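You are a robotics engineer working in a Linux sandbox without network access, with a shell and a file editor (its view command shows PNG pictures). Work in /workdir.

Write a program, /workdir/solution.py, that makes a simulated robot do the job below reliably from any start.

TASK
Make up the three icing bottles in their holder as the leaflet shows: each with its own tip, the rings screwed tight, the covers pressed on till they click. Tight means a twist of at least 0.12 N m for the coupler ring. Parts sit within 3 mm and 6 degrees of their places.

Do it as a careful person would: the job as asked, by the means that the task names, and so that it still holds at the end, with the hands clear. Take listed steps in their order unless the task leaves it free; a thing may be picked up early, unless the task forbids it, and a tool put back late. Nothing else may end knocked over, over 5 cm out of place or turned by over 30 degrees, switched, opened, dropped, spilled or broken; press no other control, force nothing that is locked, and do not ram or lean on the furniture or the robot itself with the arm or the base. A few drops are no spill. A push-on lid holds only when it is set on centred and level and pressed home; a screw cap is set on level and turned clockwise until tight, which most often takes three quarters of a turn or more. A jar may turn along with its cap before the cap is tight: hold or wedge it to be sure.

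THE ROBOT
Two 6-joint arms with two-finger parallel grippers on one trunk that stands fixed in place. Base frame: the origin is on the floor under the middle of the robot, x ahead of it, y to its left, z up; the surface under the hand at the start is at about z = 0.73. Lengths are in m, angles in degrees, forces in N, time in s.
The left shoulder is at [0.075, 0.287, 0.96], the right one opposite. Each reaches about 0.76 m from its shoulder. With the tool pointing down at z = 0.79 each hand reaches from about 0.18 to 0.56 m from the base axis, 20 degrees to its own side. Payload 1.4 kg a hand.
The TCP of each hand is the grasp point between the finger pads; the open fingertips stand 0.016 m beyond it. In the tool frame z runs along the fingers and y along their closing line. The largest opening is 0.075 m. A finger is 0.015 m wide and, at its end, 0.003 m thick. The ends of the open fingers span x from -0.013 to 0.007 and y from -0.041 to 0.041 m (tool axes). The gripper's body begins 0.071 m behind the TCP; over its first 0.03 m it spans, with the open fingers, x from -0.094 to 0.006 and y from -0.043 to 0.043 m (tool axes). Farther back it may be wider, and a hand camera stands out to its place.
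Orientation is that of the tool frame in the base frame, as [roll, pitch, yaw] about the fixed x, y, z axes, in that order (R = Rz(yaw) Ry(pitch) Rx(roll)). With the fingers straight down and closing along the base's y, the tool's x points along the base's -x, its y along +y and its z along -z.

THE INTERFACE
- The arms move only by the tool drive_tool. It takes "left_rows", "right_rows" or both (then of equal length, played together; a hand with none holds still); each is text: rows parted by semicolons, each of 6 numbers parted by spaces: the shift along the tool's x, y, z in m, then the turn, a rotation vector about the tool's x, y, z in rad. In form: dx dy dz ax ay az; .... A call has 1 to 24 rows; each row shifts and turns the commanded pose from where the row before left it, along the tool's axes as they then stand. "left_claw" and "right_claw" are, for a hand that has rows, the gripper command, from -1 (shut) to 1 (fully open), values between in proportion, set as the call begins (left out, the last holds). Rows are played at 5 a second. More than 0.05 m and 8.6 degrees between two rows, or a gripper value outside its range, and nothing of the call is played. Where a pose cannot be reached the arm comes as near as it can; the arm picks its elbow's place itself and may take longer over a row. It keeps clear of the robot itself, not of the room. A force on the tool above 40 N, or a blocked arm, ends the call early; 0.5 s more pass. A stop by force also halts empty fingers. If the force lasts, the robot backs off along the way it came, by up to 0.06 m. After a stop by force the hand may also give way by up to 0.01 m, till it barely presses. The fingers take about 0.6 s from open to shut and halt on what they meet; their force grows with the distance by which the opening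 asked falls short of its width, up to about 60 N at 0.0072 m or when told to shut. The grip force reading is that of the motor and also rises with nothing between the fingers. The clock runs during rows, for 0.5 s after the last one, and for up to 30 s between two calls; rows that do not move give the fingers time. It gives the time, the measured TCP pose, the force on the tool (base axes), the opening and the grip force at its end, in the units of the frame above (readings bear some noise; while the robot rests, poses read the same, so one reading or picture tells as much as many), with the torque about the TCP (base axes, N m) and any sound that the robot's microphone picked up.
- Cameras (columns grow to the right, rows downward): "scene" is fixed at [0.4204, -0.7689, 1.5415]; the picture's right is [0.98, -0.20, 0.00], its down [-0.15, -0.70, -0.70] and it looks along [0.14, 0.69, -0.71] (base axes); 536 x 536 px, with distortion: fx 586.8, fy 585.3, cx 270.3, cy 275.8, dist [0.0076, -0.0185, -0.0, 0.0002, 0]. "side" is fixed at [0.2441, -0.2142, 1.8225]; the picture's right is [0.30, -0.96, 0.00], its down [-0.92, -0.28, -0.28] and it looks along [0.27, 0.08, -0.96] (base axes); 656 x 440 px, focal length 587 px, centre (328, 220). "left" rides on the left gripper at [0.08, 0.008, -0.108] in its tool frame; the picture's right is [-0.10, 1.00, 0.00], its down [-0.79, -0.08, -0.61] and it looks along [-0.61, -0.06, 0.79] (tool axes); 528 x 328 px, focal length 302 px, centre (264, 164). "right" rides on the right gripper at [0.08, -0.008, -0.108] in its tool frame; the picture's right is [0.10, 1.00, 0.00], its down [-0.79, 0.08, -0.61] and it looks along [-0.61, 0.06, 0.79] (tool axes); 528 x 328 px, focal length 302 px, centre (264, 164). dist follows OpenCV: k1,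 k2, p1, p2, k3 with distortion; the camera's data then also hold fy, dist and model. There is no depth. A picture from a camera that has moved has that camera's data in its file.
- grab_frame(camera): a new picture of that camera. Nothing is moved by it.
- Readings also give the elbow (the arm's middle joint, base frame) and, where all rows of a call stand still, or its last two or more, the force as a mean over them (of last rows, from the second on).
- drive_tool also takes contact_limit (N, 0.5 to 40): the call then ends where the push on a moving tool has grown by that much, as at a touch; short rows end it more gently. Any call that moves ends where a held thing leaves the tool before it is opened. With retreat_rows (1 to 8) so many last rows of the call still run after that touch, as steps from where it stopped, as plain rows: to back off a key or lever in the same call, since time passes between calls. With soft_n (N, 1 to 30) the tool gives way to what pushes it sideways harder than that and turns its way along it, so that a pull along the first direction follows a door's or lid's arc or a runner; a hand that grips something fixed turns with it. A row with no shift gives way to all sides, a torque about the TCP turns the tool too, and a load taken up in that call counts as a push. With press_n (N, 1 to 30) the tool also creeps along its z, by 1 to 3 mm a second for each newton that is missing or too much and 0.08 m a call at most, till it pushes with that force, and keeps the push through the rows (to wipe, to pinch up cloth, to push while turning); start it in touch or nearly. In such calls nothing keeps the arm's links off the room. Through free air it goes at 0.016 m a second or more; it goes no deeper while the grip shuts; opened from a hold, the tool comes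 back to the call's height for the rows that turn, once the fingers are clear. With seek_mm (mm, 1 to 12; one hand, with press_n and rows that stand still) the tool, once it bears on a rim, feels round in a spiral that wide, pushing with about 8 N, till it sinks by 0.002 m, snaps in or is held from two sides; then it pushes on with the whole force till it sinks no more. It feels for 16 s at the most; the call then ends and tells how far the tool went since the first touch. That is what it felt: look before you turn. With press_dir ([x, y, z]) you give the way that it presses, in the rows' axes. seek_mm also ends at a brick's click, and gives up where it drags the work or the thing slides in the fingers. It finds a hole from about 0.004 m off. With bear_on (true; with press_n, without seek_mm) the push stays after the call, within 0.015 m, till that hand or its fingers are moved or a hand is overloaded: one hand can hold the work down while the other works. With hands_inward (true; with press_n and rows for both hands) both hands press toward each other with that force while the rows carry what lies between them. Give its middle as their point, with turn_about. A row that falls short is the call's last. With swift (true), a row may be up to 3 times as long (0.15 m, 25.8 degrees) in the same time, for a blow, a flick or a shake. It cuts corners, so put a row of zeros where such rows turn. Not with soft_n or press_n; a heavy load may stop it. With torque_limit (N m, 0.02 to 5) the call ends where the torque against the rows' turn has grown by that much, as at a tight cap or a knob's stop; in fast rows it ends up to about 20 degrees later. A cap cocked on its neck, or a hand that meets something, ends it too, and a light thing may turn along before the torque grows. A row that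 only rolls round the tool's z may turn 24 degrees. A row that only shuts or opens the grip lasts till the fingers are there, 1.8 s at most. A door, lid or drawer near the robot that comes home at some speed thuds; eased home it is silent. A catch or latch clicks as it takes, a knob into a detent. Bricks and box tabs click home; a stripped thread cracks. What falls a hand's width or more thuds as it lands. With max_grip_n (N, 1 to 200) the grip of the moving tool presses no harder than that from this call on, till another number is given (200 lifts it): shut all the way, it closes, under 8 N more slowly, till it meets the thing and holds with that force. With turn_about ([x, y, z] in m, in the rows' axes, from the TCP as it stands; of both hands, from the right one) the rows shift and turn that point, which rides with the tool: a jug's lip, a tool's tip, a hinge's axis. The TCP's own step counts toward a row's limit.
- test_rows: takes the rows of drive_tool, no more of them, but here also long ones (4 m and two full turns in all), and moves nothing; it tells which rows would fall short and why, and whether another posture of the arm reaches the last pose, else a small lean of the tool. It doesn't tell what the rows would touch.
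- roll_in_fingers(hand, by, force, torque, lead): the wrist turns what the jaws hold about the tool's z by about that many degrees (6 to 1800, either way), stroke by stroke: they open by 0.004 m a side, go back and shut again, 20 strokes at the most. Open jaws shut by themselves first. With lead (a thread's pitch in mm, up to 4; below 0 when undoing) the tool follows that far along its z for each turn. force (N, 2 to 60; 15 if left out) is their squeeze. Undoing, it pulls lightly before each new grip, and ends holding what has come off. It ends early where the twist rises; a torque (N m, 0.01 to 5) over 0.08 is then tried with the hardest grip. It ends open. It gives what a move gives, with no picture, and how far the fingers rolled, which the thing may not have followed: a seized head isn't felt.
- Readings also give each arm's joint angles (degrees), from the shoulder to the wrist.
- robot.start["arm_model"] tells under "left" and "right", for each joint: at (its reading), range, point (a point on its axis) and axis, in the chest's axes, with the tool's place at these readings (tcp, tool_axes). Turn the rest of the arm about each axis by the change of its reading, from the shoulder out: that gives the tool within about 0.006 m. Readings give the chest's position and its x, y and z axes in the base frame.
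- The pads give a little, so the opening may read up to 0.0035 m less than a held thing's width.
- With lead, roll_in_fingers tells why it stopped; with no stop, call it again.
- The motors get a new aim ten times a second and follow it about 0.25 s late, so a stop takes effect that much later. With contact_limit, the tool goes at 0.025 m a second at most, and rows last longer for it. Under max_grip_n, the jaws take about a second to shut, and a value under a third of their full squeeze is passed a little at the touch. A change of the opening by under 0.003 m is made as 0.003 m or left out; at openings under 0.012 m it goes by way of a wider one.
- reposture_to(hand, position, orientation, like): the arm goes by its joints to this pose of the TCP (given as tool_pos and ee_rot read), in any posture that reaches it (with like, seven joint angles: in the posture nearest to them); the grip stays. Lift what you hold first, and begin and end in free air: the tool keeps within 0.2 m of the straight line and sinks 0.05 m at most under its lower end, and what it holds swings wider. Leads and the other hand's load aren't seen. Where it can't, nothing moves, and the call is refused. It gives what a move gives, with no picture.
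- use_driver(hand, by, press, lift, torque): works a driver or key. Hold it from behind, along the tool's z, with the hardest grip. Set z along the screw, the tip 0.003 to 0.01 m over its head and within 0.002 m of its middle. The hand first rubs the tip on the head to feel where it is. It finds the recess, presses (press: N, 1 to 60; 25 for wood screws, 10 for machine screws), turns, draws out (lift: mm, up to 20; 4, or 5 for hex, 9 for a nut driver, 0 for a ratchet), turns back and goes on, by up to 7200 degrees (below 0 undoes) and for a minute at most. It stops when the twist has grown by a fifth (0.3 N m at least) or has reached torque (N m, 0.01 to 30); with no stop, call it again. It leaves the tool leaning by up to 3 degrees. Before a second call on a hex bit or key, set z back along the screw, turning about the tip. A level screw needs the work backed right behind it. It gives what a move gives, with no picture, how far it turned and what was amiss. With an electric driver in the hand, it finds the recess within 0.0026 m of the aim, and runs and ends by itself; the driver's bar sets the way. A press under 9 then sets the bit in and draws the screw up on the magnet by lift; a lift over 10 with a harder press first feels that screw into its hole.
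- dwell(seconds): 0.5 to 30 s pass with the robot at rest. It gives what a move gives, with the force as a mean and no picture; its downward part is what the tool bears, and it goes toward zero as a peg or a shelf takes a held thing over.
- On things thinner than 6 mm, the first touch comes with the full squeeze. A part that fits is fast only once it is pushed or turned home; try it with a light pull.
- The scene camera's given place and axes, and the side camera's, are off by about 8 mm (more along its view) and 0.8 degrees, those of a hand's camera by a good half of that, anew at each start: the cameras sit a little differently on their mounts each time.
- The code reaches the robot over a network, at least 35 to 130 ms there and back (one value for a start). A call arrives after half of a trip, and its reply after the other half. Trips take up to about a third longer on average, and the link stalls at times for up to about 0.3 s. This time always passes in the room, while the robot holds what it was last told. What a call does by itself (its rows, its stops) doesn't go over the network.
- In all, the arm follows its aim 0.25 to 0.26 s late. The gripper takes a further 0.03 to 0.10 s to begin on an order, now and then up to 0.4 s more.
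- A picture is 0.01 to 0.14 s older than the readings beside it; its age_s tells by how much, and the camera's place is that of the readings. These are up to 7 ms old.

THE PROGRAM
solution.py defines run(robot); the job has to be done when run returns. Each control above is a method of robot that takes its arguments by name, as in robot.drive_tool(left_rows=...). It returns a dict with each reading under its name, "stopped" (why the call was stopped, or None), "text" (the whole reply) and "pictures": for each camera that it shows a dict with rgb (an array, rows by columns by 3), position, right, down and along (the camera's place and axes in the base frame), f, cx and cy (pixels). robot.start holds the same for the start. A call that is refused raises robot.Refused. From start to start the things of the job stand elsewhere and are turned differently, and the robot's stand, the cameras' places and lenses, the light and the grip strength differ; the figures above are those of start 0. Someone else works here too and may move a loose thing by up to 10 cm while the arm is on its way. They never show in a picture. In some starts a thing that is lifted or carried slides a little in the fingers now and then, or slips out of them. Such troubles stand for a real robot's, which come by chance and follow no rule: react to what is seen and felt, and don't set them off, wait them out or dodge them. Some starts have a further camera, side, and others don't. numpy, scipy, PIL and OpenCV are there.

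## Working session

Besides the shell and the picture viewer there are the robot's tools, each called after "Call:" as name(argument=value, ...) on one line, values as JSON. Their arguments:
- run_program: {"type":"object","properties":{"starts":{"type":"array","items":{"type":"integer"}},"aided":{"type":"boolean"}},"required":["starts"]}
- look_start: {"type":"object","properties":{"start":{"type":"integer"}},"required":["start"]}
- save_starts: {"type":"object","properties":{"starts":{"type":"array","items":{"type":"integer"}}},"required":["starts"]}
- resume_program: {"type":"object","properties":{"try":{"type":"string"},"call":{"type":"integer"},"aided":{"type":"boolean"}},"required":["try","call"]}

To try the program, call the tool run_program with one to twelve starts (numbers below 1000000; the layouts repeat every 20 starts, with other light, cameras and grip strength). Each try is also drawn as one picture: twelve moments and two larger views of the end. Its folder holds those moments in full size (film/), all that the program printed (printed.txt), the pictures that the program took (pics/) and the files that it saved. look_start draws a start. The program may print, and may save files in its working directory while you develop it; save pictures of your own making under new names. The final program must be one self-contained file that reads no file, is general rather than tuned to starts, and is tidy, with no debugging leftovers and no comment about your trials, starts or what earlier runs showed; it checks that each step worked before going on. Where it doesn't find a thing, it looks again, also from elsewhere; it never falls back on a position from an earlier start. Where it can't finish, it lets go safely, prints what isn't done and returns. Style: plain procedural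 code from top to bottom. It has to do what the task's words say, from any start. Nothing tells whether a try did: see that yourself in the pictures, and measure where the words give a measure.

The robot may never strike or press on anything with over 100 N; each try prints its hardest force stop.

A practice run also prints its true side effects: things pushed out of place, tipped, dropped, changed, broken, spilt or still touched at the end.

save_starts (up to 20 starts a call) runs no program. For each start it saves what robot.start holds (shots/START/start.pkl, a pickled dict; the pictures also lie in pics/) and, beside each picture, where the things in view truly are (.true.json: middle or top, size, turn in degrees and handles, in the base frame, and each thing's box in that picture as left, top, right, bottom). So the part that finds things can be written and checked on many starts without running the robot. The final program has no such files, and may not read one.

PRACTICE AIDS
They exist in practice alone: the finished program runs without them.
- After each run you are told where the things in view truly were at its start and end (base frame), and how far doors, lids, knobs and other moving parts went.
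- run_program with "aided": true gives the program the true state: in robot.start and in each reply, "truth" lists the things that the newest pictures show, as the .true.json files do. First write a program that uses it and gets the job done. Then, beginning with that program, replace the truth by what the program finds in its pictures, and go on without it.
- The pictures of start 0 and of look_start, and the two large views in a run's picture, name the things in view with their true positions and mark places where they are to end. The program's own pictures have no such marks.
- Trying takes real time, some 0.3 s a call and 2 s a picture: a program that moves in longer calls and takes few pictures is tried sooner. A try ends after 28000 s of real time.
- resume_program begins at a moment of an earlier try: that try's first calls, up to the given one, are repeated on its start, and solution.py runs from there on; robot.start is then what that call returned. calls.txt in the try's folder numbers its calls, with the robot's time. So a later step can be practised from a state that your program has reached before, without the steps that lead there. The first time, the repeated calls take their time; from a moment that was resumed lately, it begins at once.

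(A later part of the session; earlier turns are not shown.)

```bash
cd /workdir; cat src/a_model.py src/b_filter.py
```

```text
"""Make up three icing bottles in their holder.

The hand cameras match outlines of the known parts to the edges in their pictures. One filter
holds where every part is and how far each arm truly lies from its readings.
"""
import itertools
import re

import cv2
import numpy as np
from scipy.spatial.transform import Rotation

HANDS = ("left", "right")
UP = np.array([0.0, 0.0, 1.0])
TABLE = 0.73

# The leaflet: each bottle's tip, and the bottle's pocket counted leftward from the middle one.
LEAFLET = {"yellow": ("black", -1), "green": ("silver", 0), "pink": ("gold", 1)}

# ---------------------------------------------------------------- shapes (mm)

# Turned parts: (height, half flat side, radius, is a visible line), from the foot up the outside.
PROFILES = {
    "bottle": [(0, 13.5, 0, 0), (0, 13.5, 8.3, 0), (71.7, 13.5, 8.3, 1), (79.8, 13.5, 8.3, 0),
               (86.8, 0, 17, 0), (86.9, 0, 14.3, 0), (99, 0, 14.3, 0), (99, 0, 10, 0),
               (108.5, 0, 9, 0), (110.5, 0, 7.8, 0), (110.5, 0, 5.7, 1), (100, 0, 5.7, 0)],
    "tip": [(0, 0, 0, 0), (0, 0, 10.8, 1), (0, 0, 14.2, 0), (1.5, 0, 14.1, 0), (1.6, 0, 12.4, 0),
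            (10, 0, 11.7, 0), (41.7, 0, 4, 0), (41.7, 0, 3.2, 1), (40, 0, 3.2, 0)],
    "ring": [(0, 0, 12.8, 0), (0, 0, 15.5, 1), (0, 0, 18.7, 0), (13.2, 0, 18.8, 0),
             (16.2, 0, 17.1, 0), (16.2, 0, 12.8, 1), (13, 0, 12.8, 0)],
    "cover": [(0, 0, 0, 0), (0, 0, 8.3, 1), (0, 0, 10.1, 1), (16.3, 0, 9.9, 0),
              (19.8, 0, 7.8, 0), (19.8, 0, 0, 0)],
}
# How far each kind's axis may lean from upright when it has fallen and come to rest (degrees).
RESTS = {"bottle": (0, 90), "tip": (0, 104), "ring": (0, 90, 180), "cover": (0, 90, 180)}
HOLDER = (42, 128, 45)  # half depth, half length, height
POCKET_PITCH, POCKET_HALF, POCKET_FLOOR = 82, 23.3, 9
DOT_RADIUS, DOT_HEIGHT = 10, 23.2
BOARD = (118.8, 368.5, 8)
# A finger's outline in the tool frame: (x, distance out from its pad, z).
FINGER = np.array([(-39, 0, -24.6), (-6.9, 0, 14.4), (5, 0, 16), (5.9, 2.7, 16),
                   (6, 7.6, -11.5), (6.3, 20.5, -42.9)])
RADII = {"holder": 42, "bottle": 22, "tip": 13, "ring": 19, "cover": 10}
# Balls that hold each kind: (height of the centre, radius).
BALLS = {"holder": (23, 137), "bottle": (55, 63), "tip": (20, 26), "ring": (8, 21),
         "cover": (10, 16), "hand": (-60, 130), "board": (0, 0)}


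# ---------------------------------------------------------------- poses

def pose(position=(0, 0, 0), turn=(0, 0, 0)):
    """The 4x4 pose of a position and a rotation vector or matrix."""
    out = np.eye(4)
    out[:3, :3] = turn if np.ndim(turn) == 2 else cv2.Rodrigues(np.array(turn, float))[0]
    out[:3, 3] = position
    return out


def inverse(a):
    return pose(-a[:3, 3] @ a[:3, :3], a[:3, :3].T)


def carry(a, points):
    return np.asarray(points) @ a[:3, :3].T + a[:3, 3]


def nudged(a, twist):
    """Pose a, shifted and turned about its own origin along the base axes."""
    return pose(a[:3, 3] + twist[:3], pose(turn=twist[3:])[:3, :3] @ a[:3, :3])


def gap(a, b):
    """The twist that nudges pose a to pose b."""
    turn = Rotation.from_matrix(b[:3, :3] @ a[:3, :3].T).as_rotvec()
    return np.r_[b[:3, 3] - a[:3, 3], turn]


def raised(a, height):
    return pose(UP * height) @ a


def spun(degrees):
    return pose(turn=UP * np.radians(degrees))


def tool_at(position, yaw, tilt):
    """A tool that heads along yaw, its fingers tilted forward from straight down (degrees)."""
    down = pose(turn=(0, np.pi - np.radians(tilt), 0))
    return pose(position) @ spun(yaw) @ down


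def heading(a):
    return np.degrees(np.arctan2(-a[0, 1], a[1, 1]))


def lean(a):
    return np.degrees(np.arccos(np.clip(a[2, 2], -1, 1)))


def is_lying(a):
    return 45 < lean(a) < 135


def norm(a):
    return np.linalg.norm(a, axis=-1)


# ---------------------------------------------------------------- outlines and solids

def turned_mesh(kind, sides=48):
    angle = (np.arange(sides) + 0.5) * 2 * np.pi / sides
    circle = np.c_[np.cos(angle), np.sin(angle)]
    return np.array([np.c_[flat * np.sign(circle) + radius * circle, np.full(sides, z)]
                     for z, flat, radius, _ in PROFILES[kind]])


MESHES = {kind: turned_mesh(kind) for kind in PROFILES}


def lowest(thing, at):
    """The height of the lowest point of a thing at this pose."""
    return carry(at, MESHES[thing["kind"]] / 1000)[..., 2].min() if thing["kind"] in MESHES else 0


def rectangle(y, half_x, half_y, z):
    return np.array([(sx * half_x, y + sy * half_y, z)
                     for sx, sy in ((-1, -1), (1, -1), (1, 1), (-1, 1))], float)


def outline(thing, eye):
    """Both ends of the lines that a thing may show to an eye, in its own frame (mm)."""
    kind = thing["kind"]
    if kind in PROFILES:
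        here = MESHES[kind]
        beside = np.roll(here, -1, 1)
        normal = np.cross(beside[1:] - here[:-1], here[1:] - beside[:-1])
        middle = (here[1:] + here[:-1] + beside[1:] + beside[:-1]) / 4
        facing = (normal * (eye - middle)).sum(2) > 0
        marked = np.array([row[3] for row in PROFILES[kind][1:-1]], bool)[:, None]
        along = facing != np.roll(facing, 1, 1)
        around = (facing[1:] != facing[:-1]) | (marked & facing[1:])
        return (np.r_[here[:-1][along], here[1:-1][around]],
                np.r_[here[1:][along], beside[1:-1][around]])
    if kind == "hand":
        fingers = [(FINGER + (0, thing["width"] * 500, 0)) * (1, sign, 1) for sign in (-1, 1)]
        return np.vstack([f[:-1] for f in fingers]), np.vstack([f[1:] for f in fingers])
    if kind == "board":
        start = rectangle(0, *BOARD)
        end = np.roll(start, -1, 0)
        middle = (start + end)[:, :2] / 2
        near = (middle * (eye[:2] - middle)).sum(1) > 0
        drop = np.outer(near, UP * BOARD[2])
        return start - drop, end - drop
    loops = [rectangle(0, *HOLDER[:2], 0), rectangle(0, *HOLDER)]
    angle = np.arange(24) * np.pi / 12
    for y in (-POCKET_PITCH, 0, POCKET_PITCH):
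        loops.append(rectangle(y, POCKET_HALF, POCKET_HALF, HOLDER[2]))
        loops.append(np.c_[np.full(24, -HOLDER[0] - 0.3), y + DOT_RADIUS * np.cos(angle),
                           DOT_HEIGHT + DOT_RADIUS * np.sin(angle)])
    return (np.vstack(loops + loops[:1]),
            np.vstack([np.roll(loop, -1, 0) for loop in loops] + loops[1:2]))


def least(*values):
    return np.min(np.broadcast_arrays(*values), axis=0)


def depth_inside(thing, points):
    """About how deep points of a thing's own frame lie in it; negative outside (mm)."""
    kind = thing["kind"]
    x, y, z = np.abs(points[..., 0]), np.abs(points[..., 1]), points[..., 2]
    if kind == "hand":
        x, out = points[..., 0], y - thing["width"] * 500
        thick = np.interp(z, (-60, -43, -11.5, 16), (27, 22, 8, 3))
        finger = least(out, thick - out, 6.5 - x, 16.5 - z, z + 75, (x + 20 - 0.85 * z) * 0.76,
                       x + 90)
        rack = least(8 - x, x + 94, np.maximum(45, thing["width"] * 500 + 27) - y, -52 - z, z + 101)
        wrist = least(40 - np.hypot(x + 45, y), -100 - z, z + 250)
        stalk = least(7 - np.hypot(y, z + 108), x, 80 - x)
        camera = 24 - np.sqrt((x - 86) ** 2 + y ** 2 + (z + 116) ** 2)
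        return np.max([finger, rack, wrist, stalk, camera], axis=0)
    if kind == "board":
        return least(BOARD[0] - x, BOARD[1] - y, BOARD[2] - z)
    if kind == "holder":
        pocket = np.maximum(x, np.minimum(y, np.abs(y - POCKET_PITCH))) - POCKET_HALF
        return least(HOLDER[0] - x, HOLDER[1] - y, z, HOLDER[2] - z,
                     np.maximum(pocket, POCKET_FLOOR - z))
    rows = np.array(PROFILES[kind], float)
    flank = rows[1:np.argmax(rows[:, 0]) + 1]
    heights = flank[:, 0] + np.arange(len(flank)) * 1e-3
    flat, radius = np.interp(z, heights, flank[:, 1]), np.interp(z, heights, flank[:, 2])
    wall = radius - np.hypot(np.maximum(x - flat, 0), np.maximum(y - flat, 0))
    hole = np.hypot(x, y) - rows[-1, 2] if kind == "ring" else np.inf
    return least(wall, z, heights[-1] - z, hole)


# ---------------------------------------------------------------- the arms

JOINTS = [0, 1, 3, 4, 5, 6]  # the third entry of the readings is no joint


def arm_chain(hand, angles):
    """The tool pose at these joint angles, and its twist for a radian of each joint."""
    moved, points, axes = hand["chest"], [], []
    for point, axis, change in zip(hand["points"], hand["axes"], np.radians(angles - hand["zero"])):
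        points.append(carry(moved, point))
        axes.append(moved[:3, :3] @ axis)
        turn = pose(turn=axis * change)
        turn[:3, 3] = point - turn[:3, :3] @ point
        moved = moved @ turn
    tool = moved @ hand["tool"]
    return tool, np.r_[np.cross(axes, tool[:3, 3] - np.array(points)).T, np.array(axes).T]


def solve_arm(hand, goal, angles=None, bend=25):
    """Joint angles that put the tool at the goal with the elbow bent at least so far, or None."""
    angles = hand["zero"] if angles is None else angles
    low, high = hand["limits"].T.copy()
    low[2] = bend
    for _ in range(20):
        tool, jacobian = arm_chain(hand, angles)
        miss = gap(tool, goal)
        if norm(miss[:3]) < 3e-4 and norm(miss[3:]) < 2e-3:
            return angles
        step = np.linalg.solve(jacobian.T @ jacobian + 1e-5 * np.eye(6), jacobian.T @ miss)
        step *= min(1, 0.4 / np.abs(step).max())
        angles = np.clip(angles + np.degrees(step), low, high)
    return None


def error_terms(hand, angles):
    """How the unknowns of an arm twist its tool: joint zeros, wrist, stand and passing play."""
    tool, jacobian = arm_chain(hand, angles)
    return np.hstack([jacobian, np.kron(np.eye(2), tool[:3, :3]), np.eye(6), np.eye(6)])


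# ---------------------------------------------------------------- the filter

def spread(shift, turn):
    """Variances of a pose from its spread in mm and in degrees, each one value or three."""
    return np.r_[np.ones(3) * shift / 1000, np.ones(3) * np.radians(turn)] ** 2


PLAY = spread(0.9, 0.25)
ARM_DOUBT = np.r_[np.radians([0.6, 0.7, 0.7, 1.3, 1.3, 1.3]) ** 2,
                  spread(3, (1.2, 1.2, 2.5)), spread(4, 0.5), PLAY]


def add_frame(world, variances, **frame):
    """Enter a hand, camera or thing, with its unknowns, in the filter."""
    size = len(world["doubt"])
    frame["slots"] = np.arange(size, size + len(variances))
    world["doubt"] = np.pad(world["doubt"], (0, len(variances)))
    world["doubt"][frame["slots"], frame["slots"]] = variances
    world["frames"].append(frame)
    return frame


def attach(world, thing, parent, link, variances):
    """Say anew where a thing is on its parent (None for the base), and how surely."""
    thing.update(parent=parent, link=link, known=True)
    world["doubt"][thing["slots"]] = world["doubt"][:, thing["slots"]] = 0
    loosen(world, thing, variances)


def loosen(world, thing, variances):
    """Add to the doubt about a thing's pose, along the base axes."""
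    axes = np.kron(np.eye(2), where(thing)[:3, :3])
    world["doubt"][np.ix_(thing["slots"], thing["slots"])] += axes.T * variances @ axes


def where(frame):
    """The best guess of a frame's true pose."""
    if frame["kind"] == "hand":
        return nudged(frame["read"], frame["terms"] @ frame["errors"])
    return frame["link"] if frame["parent"] is None else where(frame["parent"]) @ frame["link"]


def sensitivity(world, frame):
    """The twist of a frame about the base origin for a unit of each unknown."""
    out = np.zeros((6, len(world["doubt"])))
    while frame is not None:
        at = where(frame)
        is_hand = frame["kind"] == "hand"
        own = frame["terms"] if is_hand else np.kron(np.eye(2), at[:3, :3])
        out[:, frame["slots"]] = np.r_[own[:3] + np.cross(at[:3, 3], own[3:].T).T, own[3:]]
        frame = None if is_hand else frame["parent"]
    return out


def correct(world, change):
    for frame in world["frames"]:
        step = change[frame["slots"]]
        if frame["kind"] == "hand":
            frame["errors"] = frame["errors"] + step
        else:
            frame["link"] = frame["link"] @ pose(step[:3], step[3:])


def snapshot(world):
    return [dict(frame) for frame in world["frames"]], world["doubt"].copy()


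def restore(world, saved):
    for frame, old in zip(world["frames"], saved[0]):
        frame.update(old)
    world["doubt"] = saved[1].copy()


def known_things(world):
    return [frame for frame in world["frames"] if frame.get("known")]


def standing_things(world):
    return [thing for thing in known_things(world)
            if thing["parent"] is None or thing["parent"]["kind"] != "hand"]


# ---------------------------------------------------------------- pictures

CHANNELS = np.float32([[0.33, 0.33, 0.33], [1, -1, 0], [0.5, 0.5, -1]]).T


def camera_pose(picture):
    axes = np.array([picture["right"], picture["down"], picture["along"]]).T
    return pose(picture["position"], Rotation.from_matrix(axes).as_matrix())


def make_view(picture, camera):
    smooth = cv2.GaussianBlur(picture["rgb"].astype(np.float32), (0, 0), 0.6)
    return {"camera": camera, "image": smooth, "focal": picture["f"],
            "centre": np.array([picture["cx"], picture["cy"]]) - 0.5}


def project(view, eye, points):
    local = carry(inverse(eye), points)
    return local[..., :2] / np.maximum(local[..., 2:], 1e-3) * view["focal"] + view["centre"]


def in_picture(view, pixels):
    size = view["image"].shape[1::-1]
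    return ((pixels > 2) & (pixels < np.subtract(size, 3))).all(-1)


def covered_by(thing, at, eye, points, margin):
    """Which points a thing at this pose covers, seen from the eye, by more than a margin (mm)."""
    length = norm(eye[:3, 3] - points)
    ray = (eye[:3, 3] - points) / length[:, None]
    height, radius = np.array(BALLS[thing["kind"]]) / 1000
    offset = carry(at, UP * height) - points
    nearest = (offset * ray).sum(1)
    half = np.sqrt(np.maximum(radius ** 2 - norm(offset) ** 2 + nearest ** 2, 0))
    first, last = np.maximum(nearest - half, 0.001), np.minimum(nearest + half, length - 0.04)
    covered = first < last
    if covered.any():
        steps = np.linspace(0, 1, min(60, int(radius / 0.0012))) ** 1.5
        along = first[covered, None] + (last - first)[covered, None] * steps
        inside = carry(inverse(at), points[covered, None] + along[..., None] * ray[covered, None])
        covered[covered.copy()] = depth_inside(thing, inside * 1000).max(1) > margin
    return covered


def hidden(world, eye, points, own=None):
    """Which points are covered, seen from the eye, by the known things or by a hand."""
    covered = np.zeros(len(points), bool)
    for thing in known_things(world) + [world[name] for name in HANDS]:
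        if thing is not own or thing["kind"] != "hand":
            margin = 0.15 if thing is own else -0.8 if thing["kind"] == "hand" else 0
            rest = ~covered
            covered[rest] = covered_by(thing, where(thing), eye, points[rest], margin)
    return covered


def outline_points(view, eye, thing, at, spacing=2.5):
    """Points and directions along a thing's outline, about evenly spaced in the picture."""
    start, end = (carry(at, ends / 1000)
                  for ends in outline(thing, carry(inverse(at), eye[:3, 3]) * 1000))
    length = norm(project(view, eye, start) - project(view, eye, end))
    length = np.minimum(length, norm(end - start) * (400 if thing["kind"] == "board" else 5000))
    total = np.r_[0, np.cumsum(length)]
    marks = np.arange(spacing / 2, total[-1], spacing)
    line = np.searchsorted(total, marks) - 1
    runs = (end - start)[line]
    points = start[line] + runs * ((marks - total[line]) / length[line])[:, None]
    return points, runs / norm(runs)[:, None]


def visible_outline(world, view, thing):
    """The part of a thing's outline that the picture should show, in the thing's own frame."""
    eye, at = where(view["camera"]), where(thing)
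    points, runs = outline_points(view, eye, thing, at)
    keep = in_picture(view, project(view, eye, points)) & (carry(inverse(eye), points)[:, 2] > 0.04)
    keep[keep] = ~hidden(world, eye, points[keep], thing)
    return carry(inverse(at), points[keep]), runs[keep] @ at[:3, :3]


def pixels_and_normals(view, eye, points, runs):
    pixels = project(view, eye, points)
    along = project(view, eye, points + runs * 1e-4) - pixels
    along /= norm(along)[..., None] + 1e-12
    return pixels, along[..., ::-1] * (-1, 1)


def faintest_edge(thing):
    """The contrast at which an edge of this thing half counts: silver mirrors what is around it."""
    return 0.03 if thing["name"] == "silver tip" else 0.06


def nearest_edges(view, pixels, normals, reach, faintest):
    """For each pixel, how far along its normal the likeliest edge lies, and how clear it is."""
    far = np.ceil(2.5 * reach) + 1
    steps = np.arange(-far, far + 0.1, 0.5)
    colours = 0
    for aside in (-1, 0, 1):
        spots = pixels + aside * normals[:, ::-1] * (1, -1)
        spots = (spots[:, None] + steps[:, None] * normals[:, None]).astype(np.float32)
        colours = colours + cv2.remap(view["image"], spots, None, cv2.INTER_LINEAR,
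                                      borderMode=cv2.BORDER_REPLICATE) / 3
    slope = norm((colours[:, 2:] - colours[:, :-2]) @ CHANNELS)
    contrast = (slope / (colours[:, 1:-1].mean(2) + 25))[:, 1:-1] ** 2
    before, here, after = slope[:, :-2], slope[:, 1:-1], slope[:, 2:]
    clear = contrast / (contrast + faintest ** 2) * ((here >= after) & (here > before))
    offset = steps[2:-2] + 0.25 * np.clip(
        (before - after) / np.minimum(before - 2 * here + after, -1e-6), -1, 1)
    best = np.arange(len(pixels)), (clear * np.exp(-0.5 * (offset / reach) ** 2)).argmax(1)
    return offset[best], clear[best]


def outline_slack(eye, points, pixels):
    """How far, as a twist, an outline may mislead: blur makes a thing seem nearer or farther."""
    middle = points.mean(0)
    about = np.eye(6)
    about[:3, 3:] = np.cross(np.eye(3), middle)
    size = norm(pixels - pixels.mean(0)).mean()
    ray = np.r_[middle - eye[:3, 3], 0, 0, 0] * (0.006 + 0.45 / size)
    turn = 0.15 + 20 / size
    return about @ np.diag(spread(0.15, turn)) @ about.T + np.outer(ray, ray)


def measure(world, view, thing, fit, first_reach):
    """Find the edges near a thing's outline, and how they depend on the filter's unknowns."""
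    eye, at = where(view["camera"]), where(thing)
    points, runs = carry(at, fit["shown"][0]), fit["shown"][1] @ at[:3, :3].T
    points = points + fit["off"][:3] + np.cross(fit["off"][3:], points)
    pixels, normals = pixels_and_normals(view, eye, points, runs)
    local = carry(inverse(eye), points)
    pull = normals * view["focal"] / local[:, 2:]
    pull = np.c_[pull, -(pull * local[:, :2]).sum(1) / local[:, 2]] @ eye[:3, :3].T
    rows = np.c_[pull, np.cross(points, pull)]
    twist = sensitivity(world, thing) - sensitivity(world, view["camera"])
    slack = outline_slack(eye, points, pixels) * (thing["kind"] != "hand")
    unsure = np.sqrt(((rows @ (twist @ world["doubt"] @ twist.T + slack)) * rows).sum(1).mean())
    reach = max(1, 0.7 * fit["reach"]) if "reach" in fit else np.clip(unsure, 1.5, first_reach)
    offset, clear = nearest_edges(view, pixels, normals, reach, faintest_edge(thing))
    fit.update(rows=rows, twist=twist, slack=slack, reach=reach, clear=clear,
               offset=offset + rows @ fit["off"], share=np.mean(clear * np.exp(-0.5 * offset ** 2)))


def match(world, view, things, reach=7, guess=0):
    """Update the filter so that these things' outlines lie on the picture's edges.

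    Gives for each thing that is in sight the share of its outline that does, and its length.
    """
    prior, total = world["doubt"], np.zeros(len(world["doubt"])) + guess
    correct(world, total)
    fits = {thing["name"]: {"off": np.zeros(6)} for thing in things}
    for turn in range(7):
        seen = {}
        for thing in things:
            fit = fits[thing["name"]]
            if turn % 3 == 0:
                fit["shown"] = visible_outline(world, view, thing)
            if len(fit["shown"][0]) >= 8:
                measure(world, view, thing, fit, reach)
                seen[thing["name"]] = fit
        step = np.zeros_like(total)
        for _ in range(3):
            weight, push = np.zeros_like(prior), np.zeros_like(total)
            for fit in seen.values():
                rows, twist, noise = fit["rows"], fit["twist"], fit["reach"]
                miss = (fit["offset"] - rows @ (twist @ step + fit["off"])) / noise
                weighted = rows.T * fit["clear"] / (1 + 2 * miss ** 2) ** 2 / (1.2 * noise) ** 2
                weighted = np.linalg.solve(np.eye(6) + weighted @ rows @ fit["slack"], weighted)
                fit["weighted"] = weighted
                weight += twist.T @ (weighted @ rows) @ twist
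                push += twist.T @ (weighted @ fit["offset"])
            gain = np.linalg.solve(np.eye(len(prior)) + prior @ weight, prior)
            step = gain @ (push + weight @ total) - total
            for fit in seen.values():
                left = fit["offset"] - fit["rows"] @ (fit["twist"] @ step)
                fit["off"] = fit["slack"] @ (fit["weighted"] @ left)
        correct(world, step)
        total += step
    world["doubt"] = (gain + gain.T) / 2
    return {name: (fit["share"], len(fit["offset"])) for name, fit in seen.items()}


def overall(fits, things=None):
    """The share of all the outlines, or of these things' outlines, that lies on edges."""
    names = fits if things is None else [thing["name"] for thing in things]
    chosen = [fits[name] for name in names if name in fits]
    return sum(share * size for share, size in chosen) / (sum(size for _, size in chosen) + 1e-9)


def edge_map(view, blur, faintest=0.06):
    """How strongly each pixel's edge runs, by doubled direction."""
    across, down = (cv2.Sobel(view["image"], cv2.CV_32F, *axis) / 8 @ CHANNELS
                    for axis in ((1, 0), (0, 1)))
    xx, yy, xy = (across ** 2).sum(2), (down ** 2).sum(2), (across * down).sum(2)
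    scale = xx + yy + (0.8 * faintest * (view["image"].mean(2) + 25)) ** 2
    return cv2.GaussianBlur(np.dstack([xx - yy, 2 * xy]) / scale[..., None], (0, 0), blur)


def read_map(image, pixels):
    column = np.clip(np.rint(pixels[..., 0]), 0, image.shape[1] - 1).astype(int)
    row = np.clip(np.rint(pixels[..., 1]), 0, image.shape[0] - 1).astype(int)
    return image[row, column]


def edge_scores(view, edges, eye, points, runs, shifts):
    """How well an outline meets the edges for each of many shifts in space."""
    normals = pixels_and_normals(view, eye, points, runs)[1]
    doubled = np.c_[normals[:, 0] ** 2 - normals[:, 1] ** 2, 2 * normals.prod(1)]
    pixels = project(view, eye, points + shifts.reshape(len(shifts), -1, 3))
    return ((read_map(edges, pixels) * doubled).sum(2) * in_picture(view, pixels)).mean(1)


def grid(*ranges):
    return np.array(list(itertools.product(*ranges)), float)


def rough_guess(world, view, things):
    """A change of the unknowns that brings these things, moving as one, near their edges."""
    eye = where(view["camera"])
    shown = [(where(thing), *visible_outline(world, view, thing)) for thing in things]
    points = np.vstack([carry(at, local) for at, local, _ in shown])
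    runs = np.vstack([along @ at[:3, :3].T for at, _, along in shown])
    if len(points) < 8:
        return 0
    some = slice(None, None, len(points) // 250 + 1)
    points, runs = points[some], runs[some]
    twist = sensitivity(world, things[0]) - sensitivity(world, view["camera"])
    doubt = twist @ world["doubt"] @ twist.T + 1e-12 * np.eye(6)
    chance, middle, spreads = np.random.default_rng(0), np.zeros(6), doubt * 2
    for blur in (5, 4, 3, 2, 1.5):
        tried = chance.multivariate_normal(middle, spreads, 1000, check_valid="ignore")
        shifts = tried[:, None, :3] + np.cross(tried[:, None, 3:], points)
        edges = edge_map(view, blur, faintest_edge(things[0]))
        scores = edge_scores(view, edges, eye, points, runs, shifts)
        best = tried[np.argsort(scores)[-25:]]
        middle, spreads = best.mean(0), np.cov(best.T) + 0.1 * spreads
    return world["doubt"] @ twist.T @ np.linalg.solve(doubt, middle)
```

```bash
cd /workdir; cat src/c_move.py src/d_look.py
```

```text
# ---------------------------------------------------------------- readings and moves

class Trouble(Exception):
    """A step that could not be done."""


def new_world(robot):
    """The filter with both hands and their cameras, as the robot starts."""
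    start = robot.start
    world = {"robot": robot, "frames": [], "doubt": np.zeros((0, 0)), "clicks": 0}
    for name in HANDS:
        model = start["arm_model"][name]
        axes = np.array(model["axis"], float)[JOINTS]
        limits = np.array(model["range"], float)[JOINTS] + (6, -6)
        tool = Rotation.from_matrix(np.transpose(model["tool_axes"])).as_matrix()
        hand = world[name] = add_frame(
            world, ARM_DOUBT, kind="hand", name=name, errors=np.zeros(24),
            held=None, grip=0, slipped=False,
            chest=pose(start["chest position"], np.transpose(start["chest axes"])),
            points=np.array(model["point"])[JOINTS], axes=axes / norm(axes)[:, None],
            zero=np.array(model["at"])[JOINTS], limits=limits, tool=pose(model["tcp"], tool),
            read=read_pose(start, name), aim=read_pose(start, name))
        hand["mount"] = inverse(hand["read"]) @ camera_pose(start["pictures"][name])
        hand["camera"] = add_frame(world, spread((3, 3, 5), 0.35), kind="camera", name=name,
                                   parent=hand, link=hand["mount"], colours={})
    names = ["holder", "board"]
    names += [f"{kind} {number}" for kind in ("ring", "cover") for number in "123"]
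    for colour, (finish, _) in LEAFLET.items():
        names += [colour + " bottle", finish + " tip"]
    for name in names:
        kind = next(word for word in name.split() if word in BALLS)
        world[name] = add_frame(world, np.zeros(6), kind=kind, name=name, known=False, parent=None,
                                link=pose((0.5, 0, TABLE)), rests=[0])
    take_readings(world, start)
    return world


def read_pose(reply, name):
    turn = Rotation.from_euler("xyz", reply[name + "_ee_rot"], degrees=True)
    return pose(reply[name + "_tool_pos"], turn.as_matrix())


def take_readings(world, reply):
    """Note a reply's readings; the play that was seen in an arm fades as it moves on."""
    for name in HANDS:
        hand, read = world[name], read_pose(reply, name)
        moved = gap(hand["read"], read)
        keep = np.exp(-norm(moved[:3]) / 0.1 - norm(moved[3:]) / 0.5)
        slots = hand["slots"][-6:]
        world["doubt"][slots] *= keep
        world["doubt"][:, slots] *= keep
        world["doubt"][slots, slots] += (1 - keep ** 2) * PLAY
        angles = np.array(reply[name + "_joint angles"])[JOINTS]
        hand.update(read=read, angles=angles, terms=error_terms(hand, angles),
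                    errors=hand["errors"] * np.r_[np.ones(18), np.full(6, keep)],
                    width=reply[name + "_width"], torque=reply[name + "_moment"][2])
    world["clicks"] += len(re.findall("heard:.*(?:snap|click)", reply.get("text", "")))


def snap(world, hand):
    """A new picture from a hand's camera."""
    picture = world["robot"].grab_frame(camera=hand["name"])["pictures"][hand["name"]]
    hand["read"] = camera_pose(picture) @ inverse(hand["mount"])
    return make_view(picture, hand["camera"])


def between(a, b, step=0.03, turn=6):
    """Poses from just after a up to b, no more than a step (m) and a turn (degrees) apart."""
    twist = gap(a, b)
    count = int(max(norm(twist[:3]) / step, np.degrees(norm(twist[3:])) / turn)) + 1
    return [nudged(a, twist * (k + 1) / count) for k in range(count)]


def play(world, hand, aims, **options):
    """Lead a hand's command through these poses; gives the last reply."""
    name = hand["name"]
    for first in range(0, len(aims), 24):
        rows = []
        for aim in aims[first:first + 24]:
            row = np.round(gap(hand["aim"], aim).reshape(2, 3) @ hand["aim"][:3, :3], 4)
            rows.append(" ".join(f"{value:.4f}" for value in row.ravel()))
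            hand["aim"] = hand["aim"] @ pose(*row)
        reply = world["robot"].drive_tool(**{name + "_rows": "; ".join(rows)}, **options)
        take_readings(world, reply)
        reply["short"] = bool(reply["stopped"]) or "out of reach" in reply["text"]
        if reply["short"]:
            hand["aim"] = hand["read"] if reply["stopped"] else aim_for(hand, where(hand))
        lost = "left the tool" in reply["text"] or hand["width"] < hand["grip"] - 0.006
        if hand["held"] and lost:
            hand["slipped"] = True
            raise Trouble("the " + hand["held"]["name"] + " slipped out")
        if reply["short"]:
            take_readings(world, world["robot"].dwell(seconds=0.5))
            break
    return reply


STIFFNESS = np.array([80, 80, 80, 10, 10, 10])  # N m for a radian of each joint
BOTTLE_WEIGHT = 2


def aim_for(hand, goal, push=0):
    """The command at which the soft arm truly holds the tool at the goal, pushing down (N)."""
    angles = solve_arm(hand, goal, hand["angles"])
    angles = hand["angles"] if angles is None else angles
    tool, jacobian = arm_chain(hand, angles)
    weight = BOTTLE_WEIGHT if hand["held"] and hand["held"]["kind"] == "bottle" else 0
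    bent = arm_chain(hand, angles + np.degrees(jacobian[2] * (weight - push) / STIFFNESS))[0]
    return nudged(nudged(goal, -error_terms(hand, angles) @ hand["errors"]), gap(tool, bent))


def recall_aim(hand):
    """A free arm rests near its command: mend the note of it where a stop has put that off."""
    rest = aim_for(hand, where(hand))
    lag = gap(rest, hand["aim"])
    excess = max(norm(lag[:3]) / 0.016, np.degrees(norm(lag[3:])) / 2.2)
    if excess > 1:
        hand["aim"] = nudged(rest, 0.3 * lag / excess)


def move(world, hand, goals, step=0.03, turn=6, push=0, **options):
    """Go in straight lines through these true poses, and come to rest."""
    aims = [hand["aim"]]
    for goal in goals:
        aim = aim_for(hand, goal, push)
        if norm(gap(aims[-1], aim)) > 1e-4:
            aims += between(aims[-1], aim, step, turn)
    return play(world, hand, aims[1:] + aims[-1:] * 3, **options)


def settle(world, hand, goal, level, height):
    """Make up for the joints' friction till the tool truly stands at the goal."""
    for tries in range(16):
        miss = gap(where(hand), goal)
        worst = max(norm(miss[:2]) / level, abs(miss[2]) / height, np.degrees(norm(miss[3:])) / 0.8)
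        if worst < max(1, tries / 8):
            return
        play(world, hand, between(hand["aim"], nudged(hand["aim"], 0.7 * miss), 0.005))
    raise Trouble("the " + hand["name"] + " hand does not get to its place")


def bearing(hand):
    """How far the command lies below where the tool would float (m)."""
    return aim_for(hand, where(hand))[2, 3] - hand["aim"][2, 3]


def lower(world, hand, goal):
    """Go straight down in short steps till at the goal or held up."""
    for _ in range(60):
        miss = gap(where(hand), goal)
        if miss[2] > -0.0008 or bearing(hand) > 0.016:
            break
        nudge = 0.6 * miss
        nudge[2] = np.clip(nudge[2], -0.003, -0.001)
        play(world, hand, between(hand["aim"], nudged(hand["aim"], nudge), 0.002))


def set_jaws(world, hand, opening, force=200):
    """Open or shut the jaws to this opening (m), squeezing with this force (N) at the most."""
    claw = float(np.clip(opening / 0.0375 - 1, -1, 1))
    return play(world, hand, [hand["aim"]], max_grip_n=force, **{hand["name"] + "_claw": claw})


# ---------------------------------------------------------------- finding things

# Colours against the board's, in logarithms: brightness, red over green, and both over blue.
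COLOURS = {"pink bottle": (0, 0.52, 0.15), "green bottle": (-0.1, -0.23, 0.63),
           "yellow bottle": (0.05, 0.19, 1.04), "black tip": (-1.5, 0, -0.03),
           "silver tip": (-0.05, 0.08, 0.12), "gold tip": (-0.4, 0.24, 0.85),
           "ring": (0.3, 0.05, 0.07), "cover": (-0.25, -0.5, -0.64)}
# Where each kind shows its colour: lowest and highest point, and radius (mm).
FACES = {"bottle": (20, 60, 22), "tip": (8, 26, 9), "ring": (6, 14, 18), "cover": (6, 16, 10)}
# How bright the middle of an upright thing's top looks, at the least and at the most.
TOPS = {"silver tip": (-9, -0.5), "ring": (-9, 0.2), "cover": (-0.3, 9)}
# How each kind is sought: the side of a tile and the step in it (m), the blur (px), and its yaws.
SWEEPS = {"board": (0.24, 0.008, 2, range(-30, 31, 2)),
          "holder": (0.12, 0.008, 3, range(-50, 51, 10)),
          "bottle": (0.06, 0.003, 2, range(-45, 45, 15)), "tip": (0.04, 0.0016, 1, [0]),
          "ring": (0.04, 0.002, 1.2, [0]), "cover": (0.04, 0.002, 1.2, [0])}


def surface(world, points):
    """The height of the board, or of the table beside it, under these points."""
    board = world["board"]
    local = np.abs(carry(inverse(where(board)), points)[..., :2]) * 1000
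    return TABLE + BOARD[2] / 1000 * ((local < BOARD[:2]).all(-1) | (not board["known"]))


def note_backgrounds(world, view):
    """Keep the colours that the board and the table before it have to this camera."""
    eye = where(view["camera"])
    for name, depths in (("board", range(-100, 101, 20)), ("table", range(-220, -139, 10))):
        spots = grid(depths, range(-350, 351, 20), [BOARD[2]]) / 1000
        points = carry(where(world["board"]), spots)
        pixels = project(view, eye, points)
        pixels = pixels[in_picture(view, pixels) & ~hidden(world, eye, points)]
        if world["board"]["known"] and len(pixels) > 20:
            view["camera"]["colours"][name] = np.median(read_map(view["image"], pixels), 0)


def colour_scores(world, view, thing, at, shifts):
    """How well the picture has a thing's colours where it would be, for each of many shifts."""
    kind = thing["kind"]
    if kind not in FACES:
        return np.ones(len(shifts))
    eye, name = where(view["camera"]), thing["name"] if thing["name"] in COLOURS else kind
    low, high, radius = FACES[kind]
    height, angle = grid(np.linspace(low, high, 3), (-0.4, 0, 0.4)).T
    angle = angle + np.arctan2(*carry(inverse(at), eye[:3, 3])[1::-1])
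    face = np.c_[radius * np.cos(angle), radius * np.sin(angle), height]
    points = carry(at, np.r_[face, [UP * PROFILES[kind][-2][0]]] / 1000)
    seen = read_map(view["image"], project(view, eye, points + shifts[:, None]))
    white = view["camera"]["colours"]["board"]
    if kind == "tip":  # metal mirrors what it stands on
        on_table = surface(world, at[:3, 3] + shifts)[:, None, None] == TABLE
        white = np.where(on_table, view["camera"]["colours"].get("table", white), white)
    colours = np.log((seen + 4) / (white + 4)) @ CHANNELS
    lit = (0.4 * is_lying(at), 0, 0)
    miss = norm((colours[:, :-1] - COLOURS[name] - lit) / (0.5, 0.15, 0.25))
    darkest, brightest = TOPS[name] if name in TOPS and lean(at) < 45 else (-9, 9)
    top = colours[:, -1, 0]
    return np.exp(-0.5 * miss ** 2).mean(1) * (darkest < top) * (top < brightest)


def likely_places(world, view, thing, reach, rest):
    """Poses within reach of a thing's last place at which the picture may show it, best first."""
    tile, step, blur, yaws = SWEEPS[thing["kind"]]
    yaws = range(0, 360, 15) if rest % 180 else yaws
    tipped = pose(turn=(0, np.radians(rest), 0))
    tipped = raised(tipped, -lowest(thing, tipped))
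    eye, edges = where(view["camera"]), edge_map(view, blur, faintest_edge(thing))
    steps, count = np.arange(-tile / 2, tile / 2, step), np.ceil(reach / tile - 0.5)
    shifts, tiles = grid(steps, steps, [0]), np.arange(-count, count + 1) * tile
    places = []
    for x, y in grid(tiles, tiles) + where(thing)[:2, 3]:
        spots = shifts + (x, y, TABLE)
        if not 0.25 < x < 0.75 or not in_picture(view, project(view, eye, spots)).any():
            continue
        if thing["kind"] != "board":
            shifts[:, 2] = surface(world, spots) - TABLE
        for yaw in yaws:
            at = pose((x, y, TABLE)) @ spun(yaw) @ tipped
            colour = colour_scores(world, view, thing, at, shifts)
            if colour.max() > 0.4:
                points, runs = outline_points(view, eye, thing, at, 1.5 * blur + 1)
                keep = ~covered_by(thing, at, eye, points, 0.15)
                scores = edge_scores(view, edges, eye, points[keep], runs[keep], shifts) * colour
                places.append((scores.max(), pose(shifts[scores.argmax()]) @ at))
    return [at for _, at in sorted(places, key=lambda place: -place[0])]


def room_for(world, thing, at):
    """How far a thing that stood at this pose would stay from the others (m)."""
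    gaps = [-depth_inside(other, carry(inverse(where(other)) @ at, UP * 0.008) * 1000)
            for other in standing_things(world)
            if other["parent"] is None and other is not thing and other["kind"] != "board"]
    return (min(gaps, default=1000) - RADII[thing["kind"]]) / 1000


def find(world, view, thing, reach, beat=0):
    """Seek a standing thing in a picture; it is entered if it fits well, and better than beat."""
    eye, last, first = where(view["camera"]), where(thing), snapshot(world)
    middle = UP * BALLS[thing["kind"]][0] / 1000
    thing["known"] = False
    places = []
    for rest in thing["rests"]:
        places += itertools.islice((
            at for at in likely_places(world, view, thing, reach, rest)
            if thing["kind"] == "board" or room_for(world, thing, at) > -0.004
            and not hidden(world, eye, carry(at, [middle])).any()), 4)
    best, found, chosen = max(0.5, beat), {}, first
    for at in places:
        _, _, blur, yaws = SWEEPS[thing["kind"]]
        turn = 10 if len(yaws) > 1 or is_lying(at) else 0
        attach(world, thing, None, at, spread((40, 40, 0.1), (0.05, 0.05, turn)))
        fits = match(world, view, [thing], 2.5 * blur)
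        share, size = fits.get(thing["name"], (0, 0))
        share *= min(1, 1.6 * colour_scores(world, view, thing, where(thing), np.zeros((1, 3)))[0])
        if thing["kind"] != "board":
            strayed = surface(world, at[:3, 3]) == TABLE and norm(gap(last, at)[:2]) > 0.04
            share -= 0.12 * strayed + 0.08 * is_lying(at)
            share *= size > 0.5 * len(outline_points(view, eye, thing, at)[0])
        if share > best:
            best, found, chosen = share, fits, snapshot(world)
        restore(world, first)
    restore(world, chosen)
    return found


# ---------------------------------------------------------------- looking

def calibrate_camera(world, hand):
    """Find how a camera sits on its mount from the fingers in its picture."""
    view = snap(world, hand)
    camera = hand["camera"]
    eye = where(camera)
    points, runs = outline_points(view, eye, hand, where(hand), 5)
    shifts = grid(range(-12, 13), range(-12, 13), range(-16, 17, 2)) / 1000
    scores = edge_scores(view, edge_map(view, 1.5), eye, points, runs, -shifts @ eye[:3, :3].T)
    camera["link"] = camera["link"] @ pose(shifts[scores.argmax()])
    return overall(match(world, view, [hand]))


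def loosen_grip(world, thing, shift, turn):
    """Allow that a held thing has slid (mm) and swung (degrees) between the pads."""
    back, lever = thing["link"][:3, :3].T, np.cross(np.eye(3), -thing["link"][:3, 3])
    mapping = np.block([[back, back @ lever], [0 * back, back]])
    variances = spread((shift, 0.1 * shift, shift), (0.3 * turn, turn, 0.3 * turn))
    world["doubt"][np.ix_(thing["slots"], thing["slots"])] += mapping * variances @ mapping.T


def refit(world, view, things, fits, first):
    """Fit these things anew from a rough guess; go back to the first fit unless that is better."""
    again = match(world, view, things, 3, rough_guess(world, view, things))
    if overall(again) > max(0.45, overall(fits, things) + 0.06):
        fits.update(again)
    else:
        restore(world, first)


def look(world, hand):
    """Take a picture and fit all that is known to it, following what has slid or been moved.

    Gives the picture, and how well each thing in sight fits it.
    """
    view = snap(world, hand)
    held = [world[name]["held"] for name in HANDS if world[name]["held"]]
    for thing in held:
        loosen_grip(world, thing, 0.4, 0.7)
    before = snapshot(world)
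    fits = match(world, view, known_things(world))
    if fits and overall(fits, standing_things(world)) < 0.65:
        first = snapshot(world)
        restore(world, before)
        slots = hand["slots"][-6:]
        world["doubt"][slots, slots] += 16 * PLAY
        refit(world, view, standing_things(world), fits, first)
    for thing in held:
        if fits.get(thing["name"], (1,))[0] < 0.65:
            first = snapshot(world)
            loosen_grip(world, thing, 4, 8)
            refit(world, view, [thing], fits, first)
    note_backgrounds(world, view)
    for thing in standing_things(world):
        share, size = fits.get(thing["name"], (1, 0))
        if share < 0.52 and size > 15 and thing["parent"] is None and thing["kind"] != "board":
            fits.update(find(world, view, thing, 0.13, share + 0.15))
    return view, fits
```

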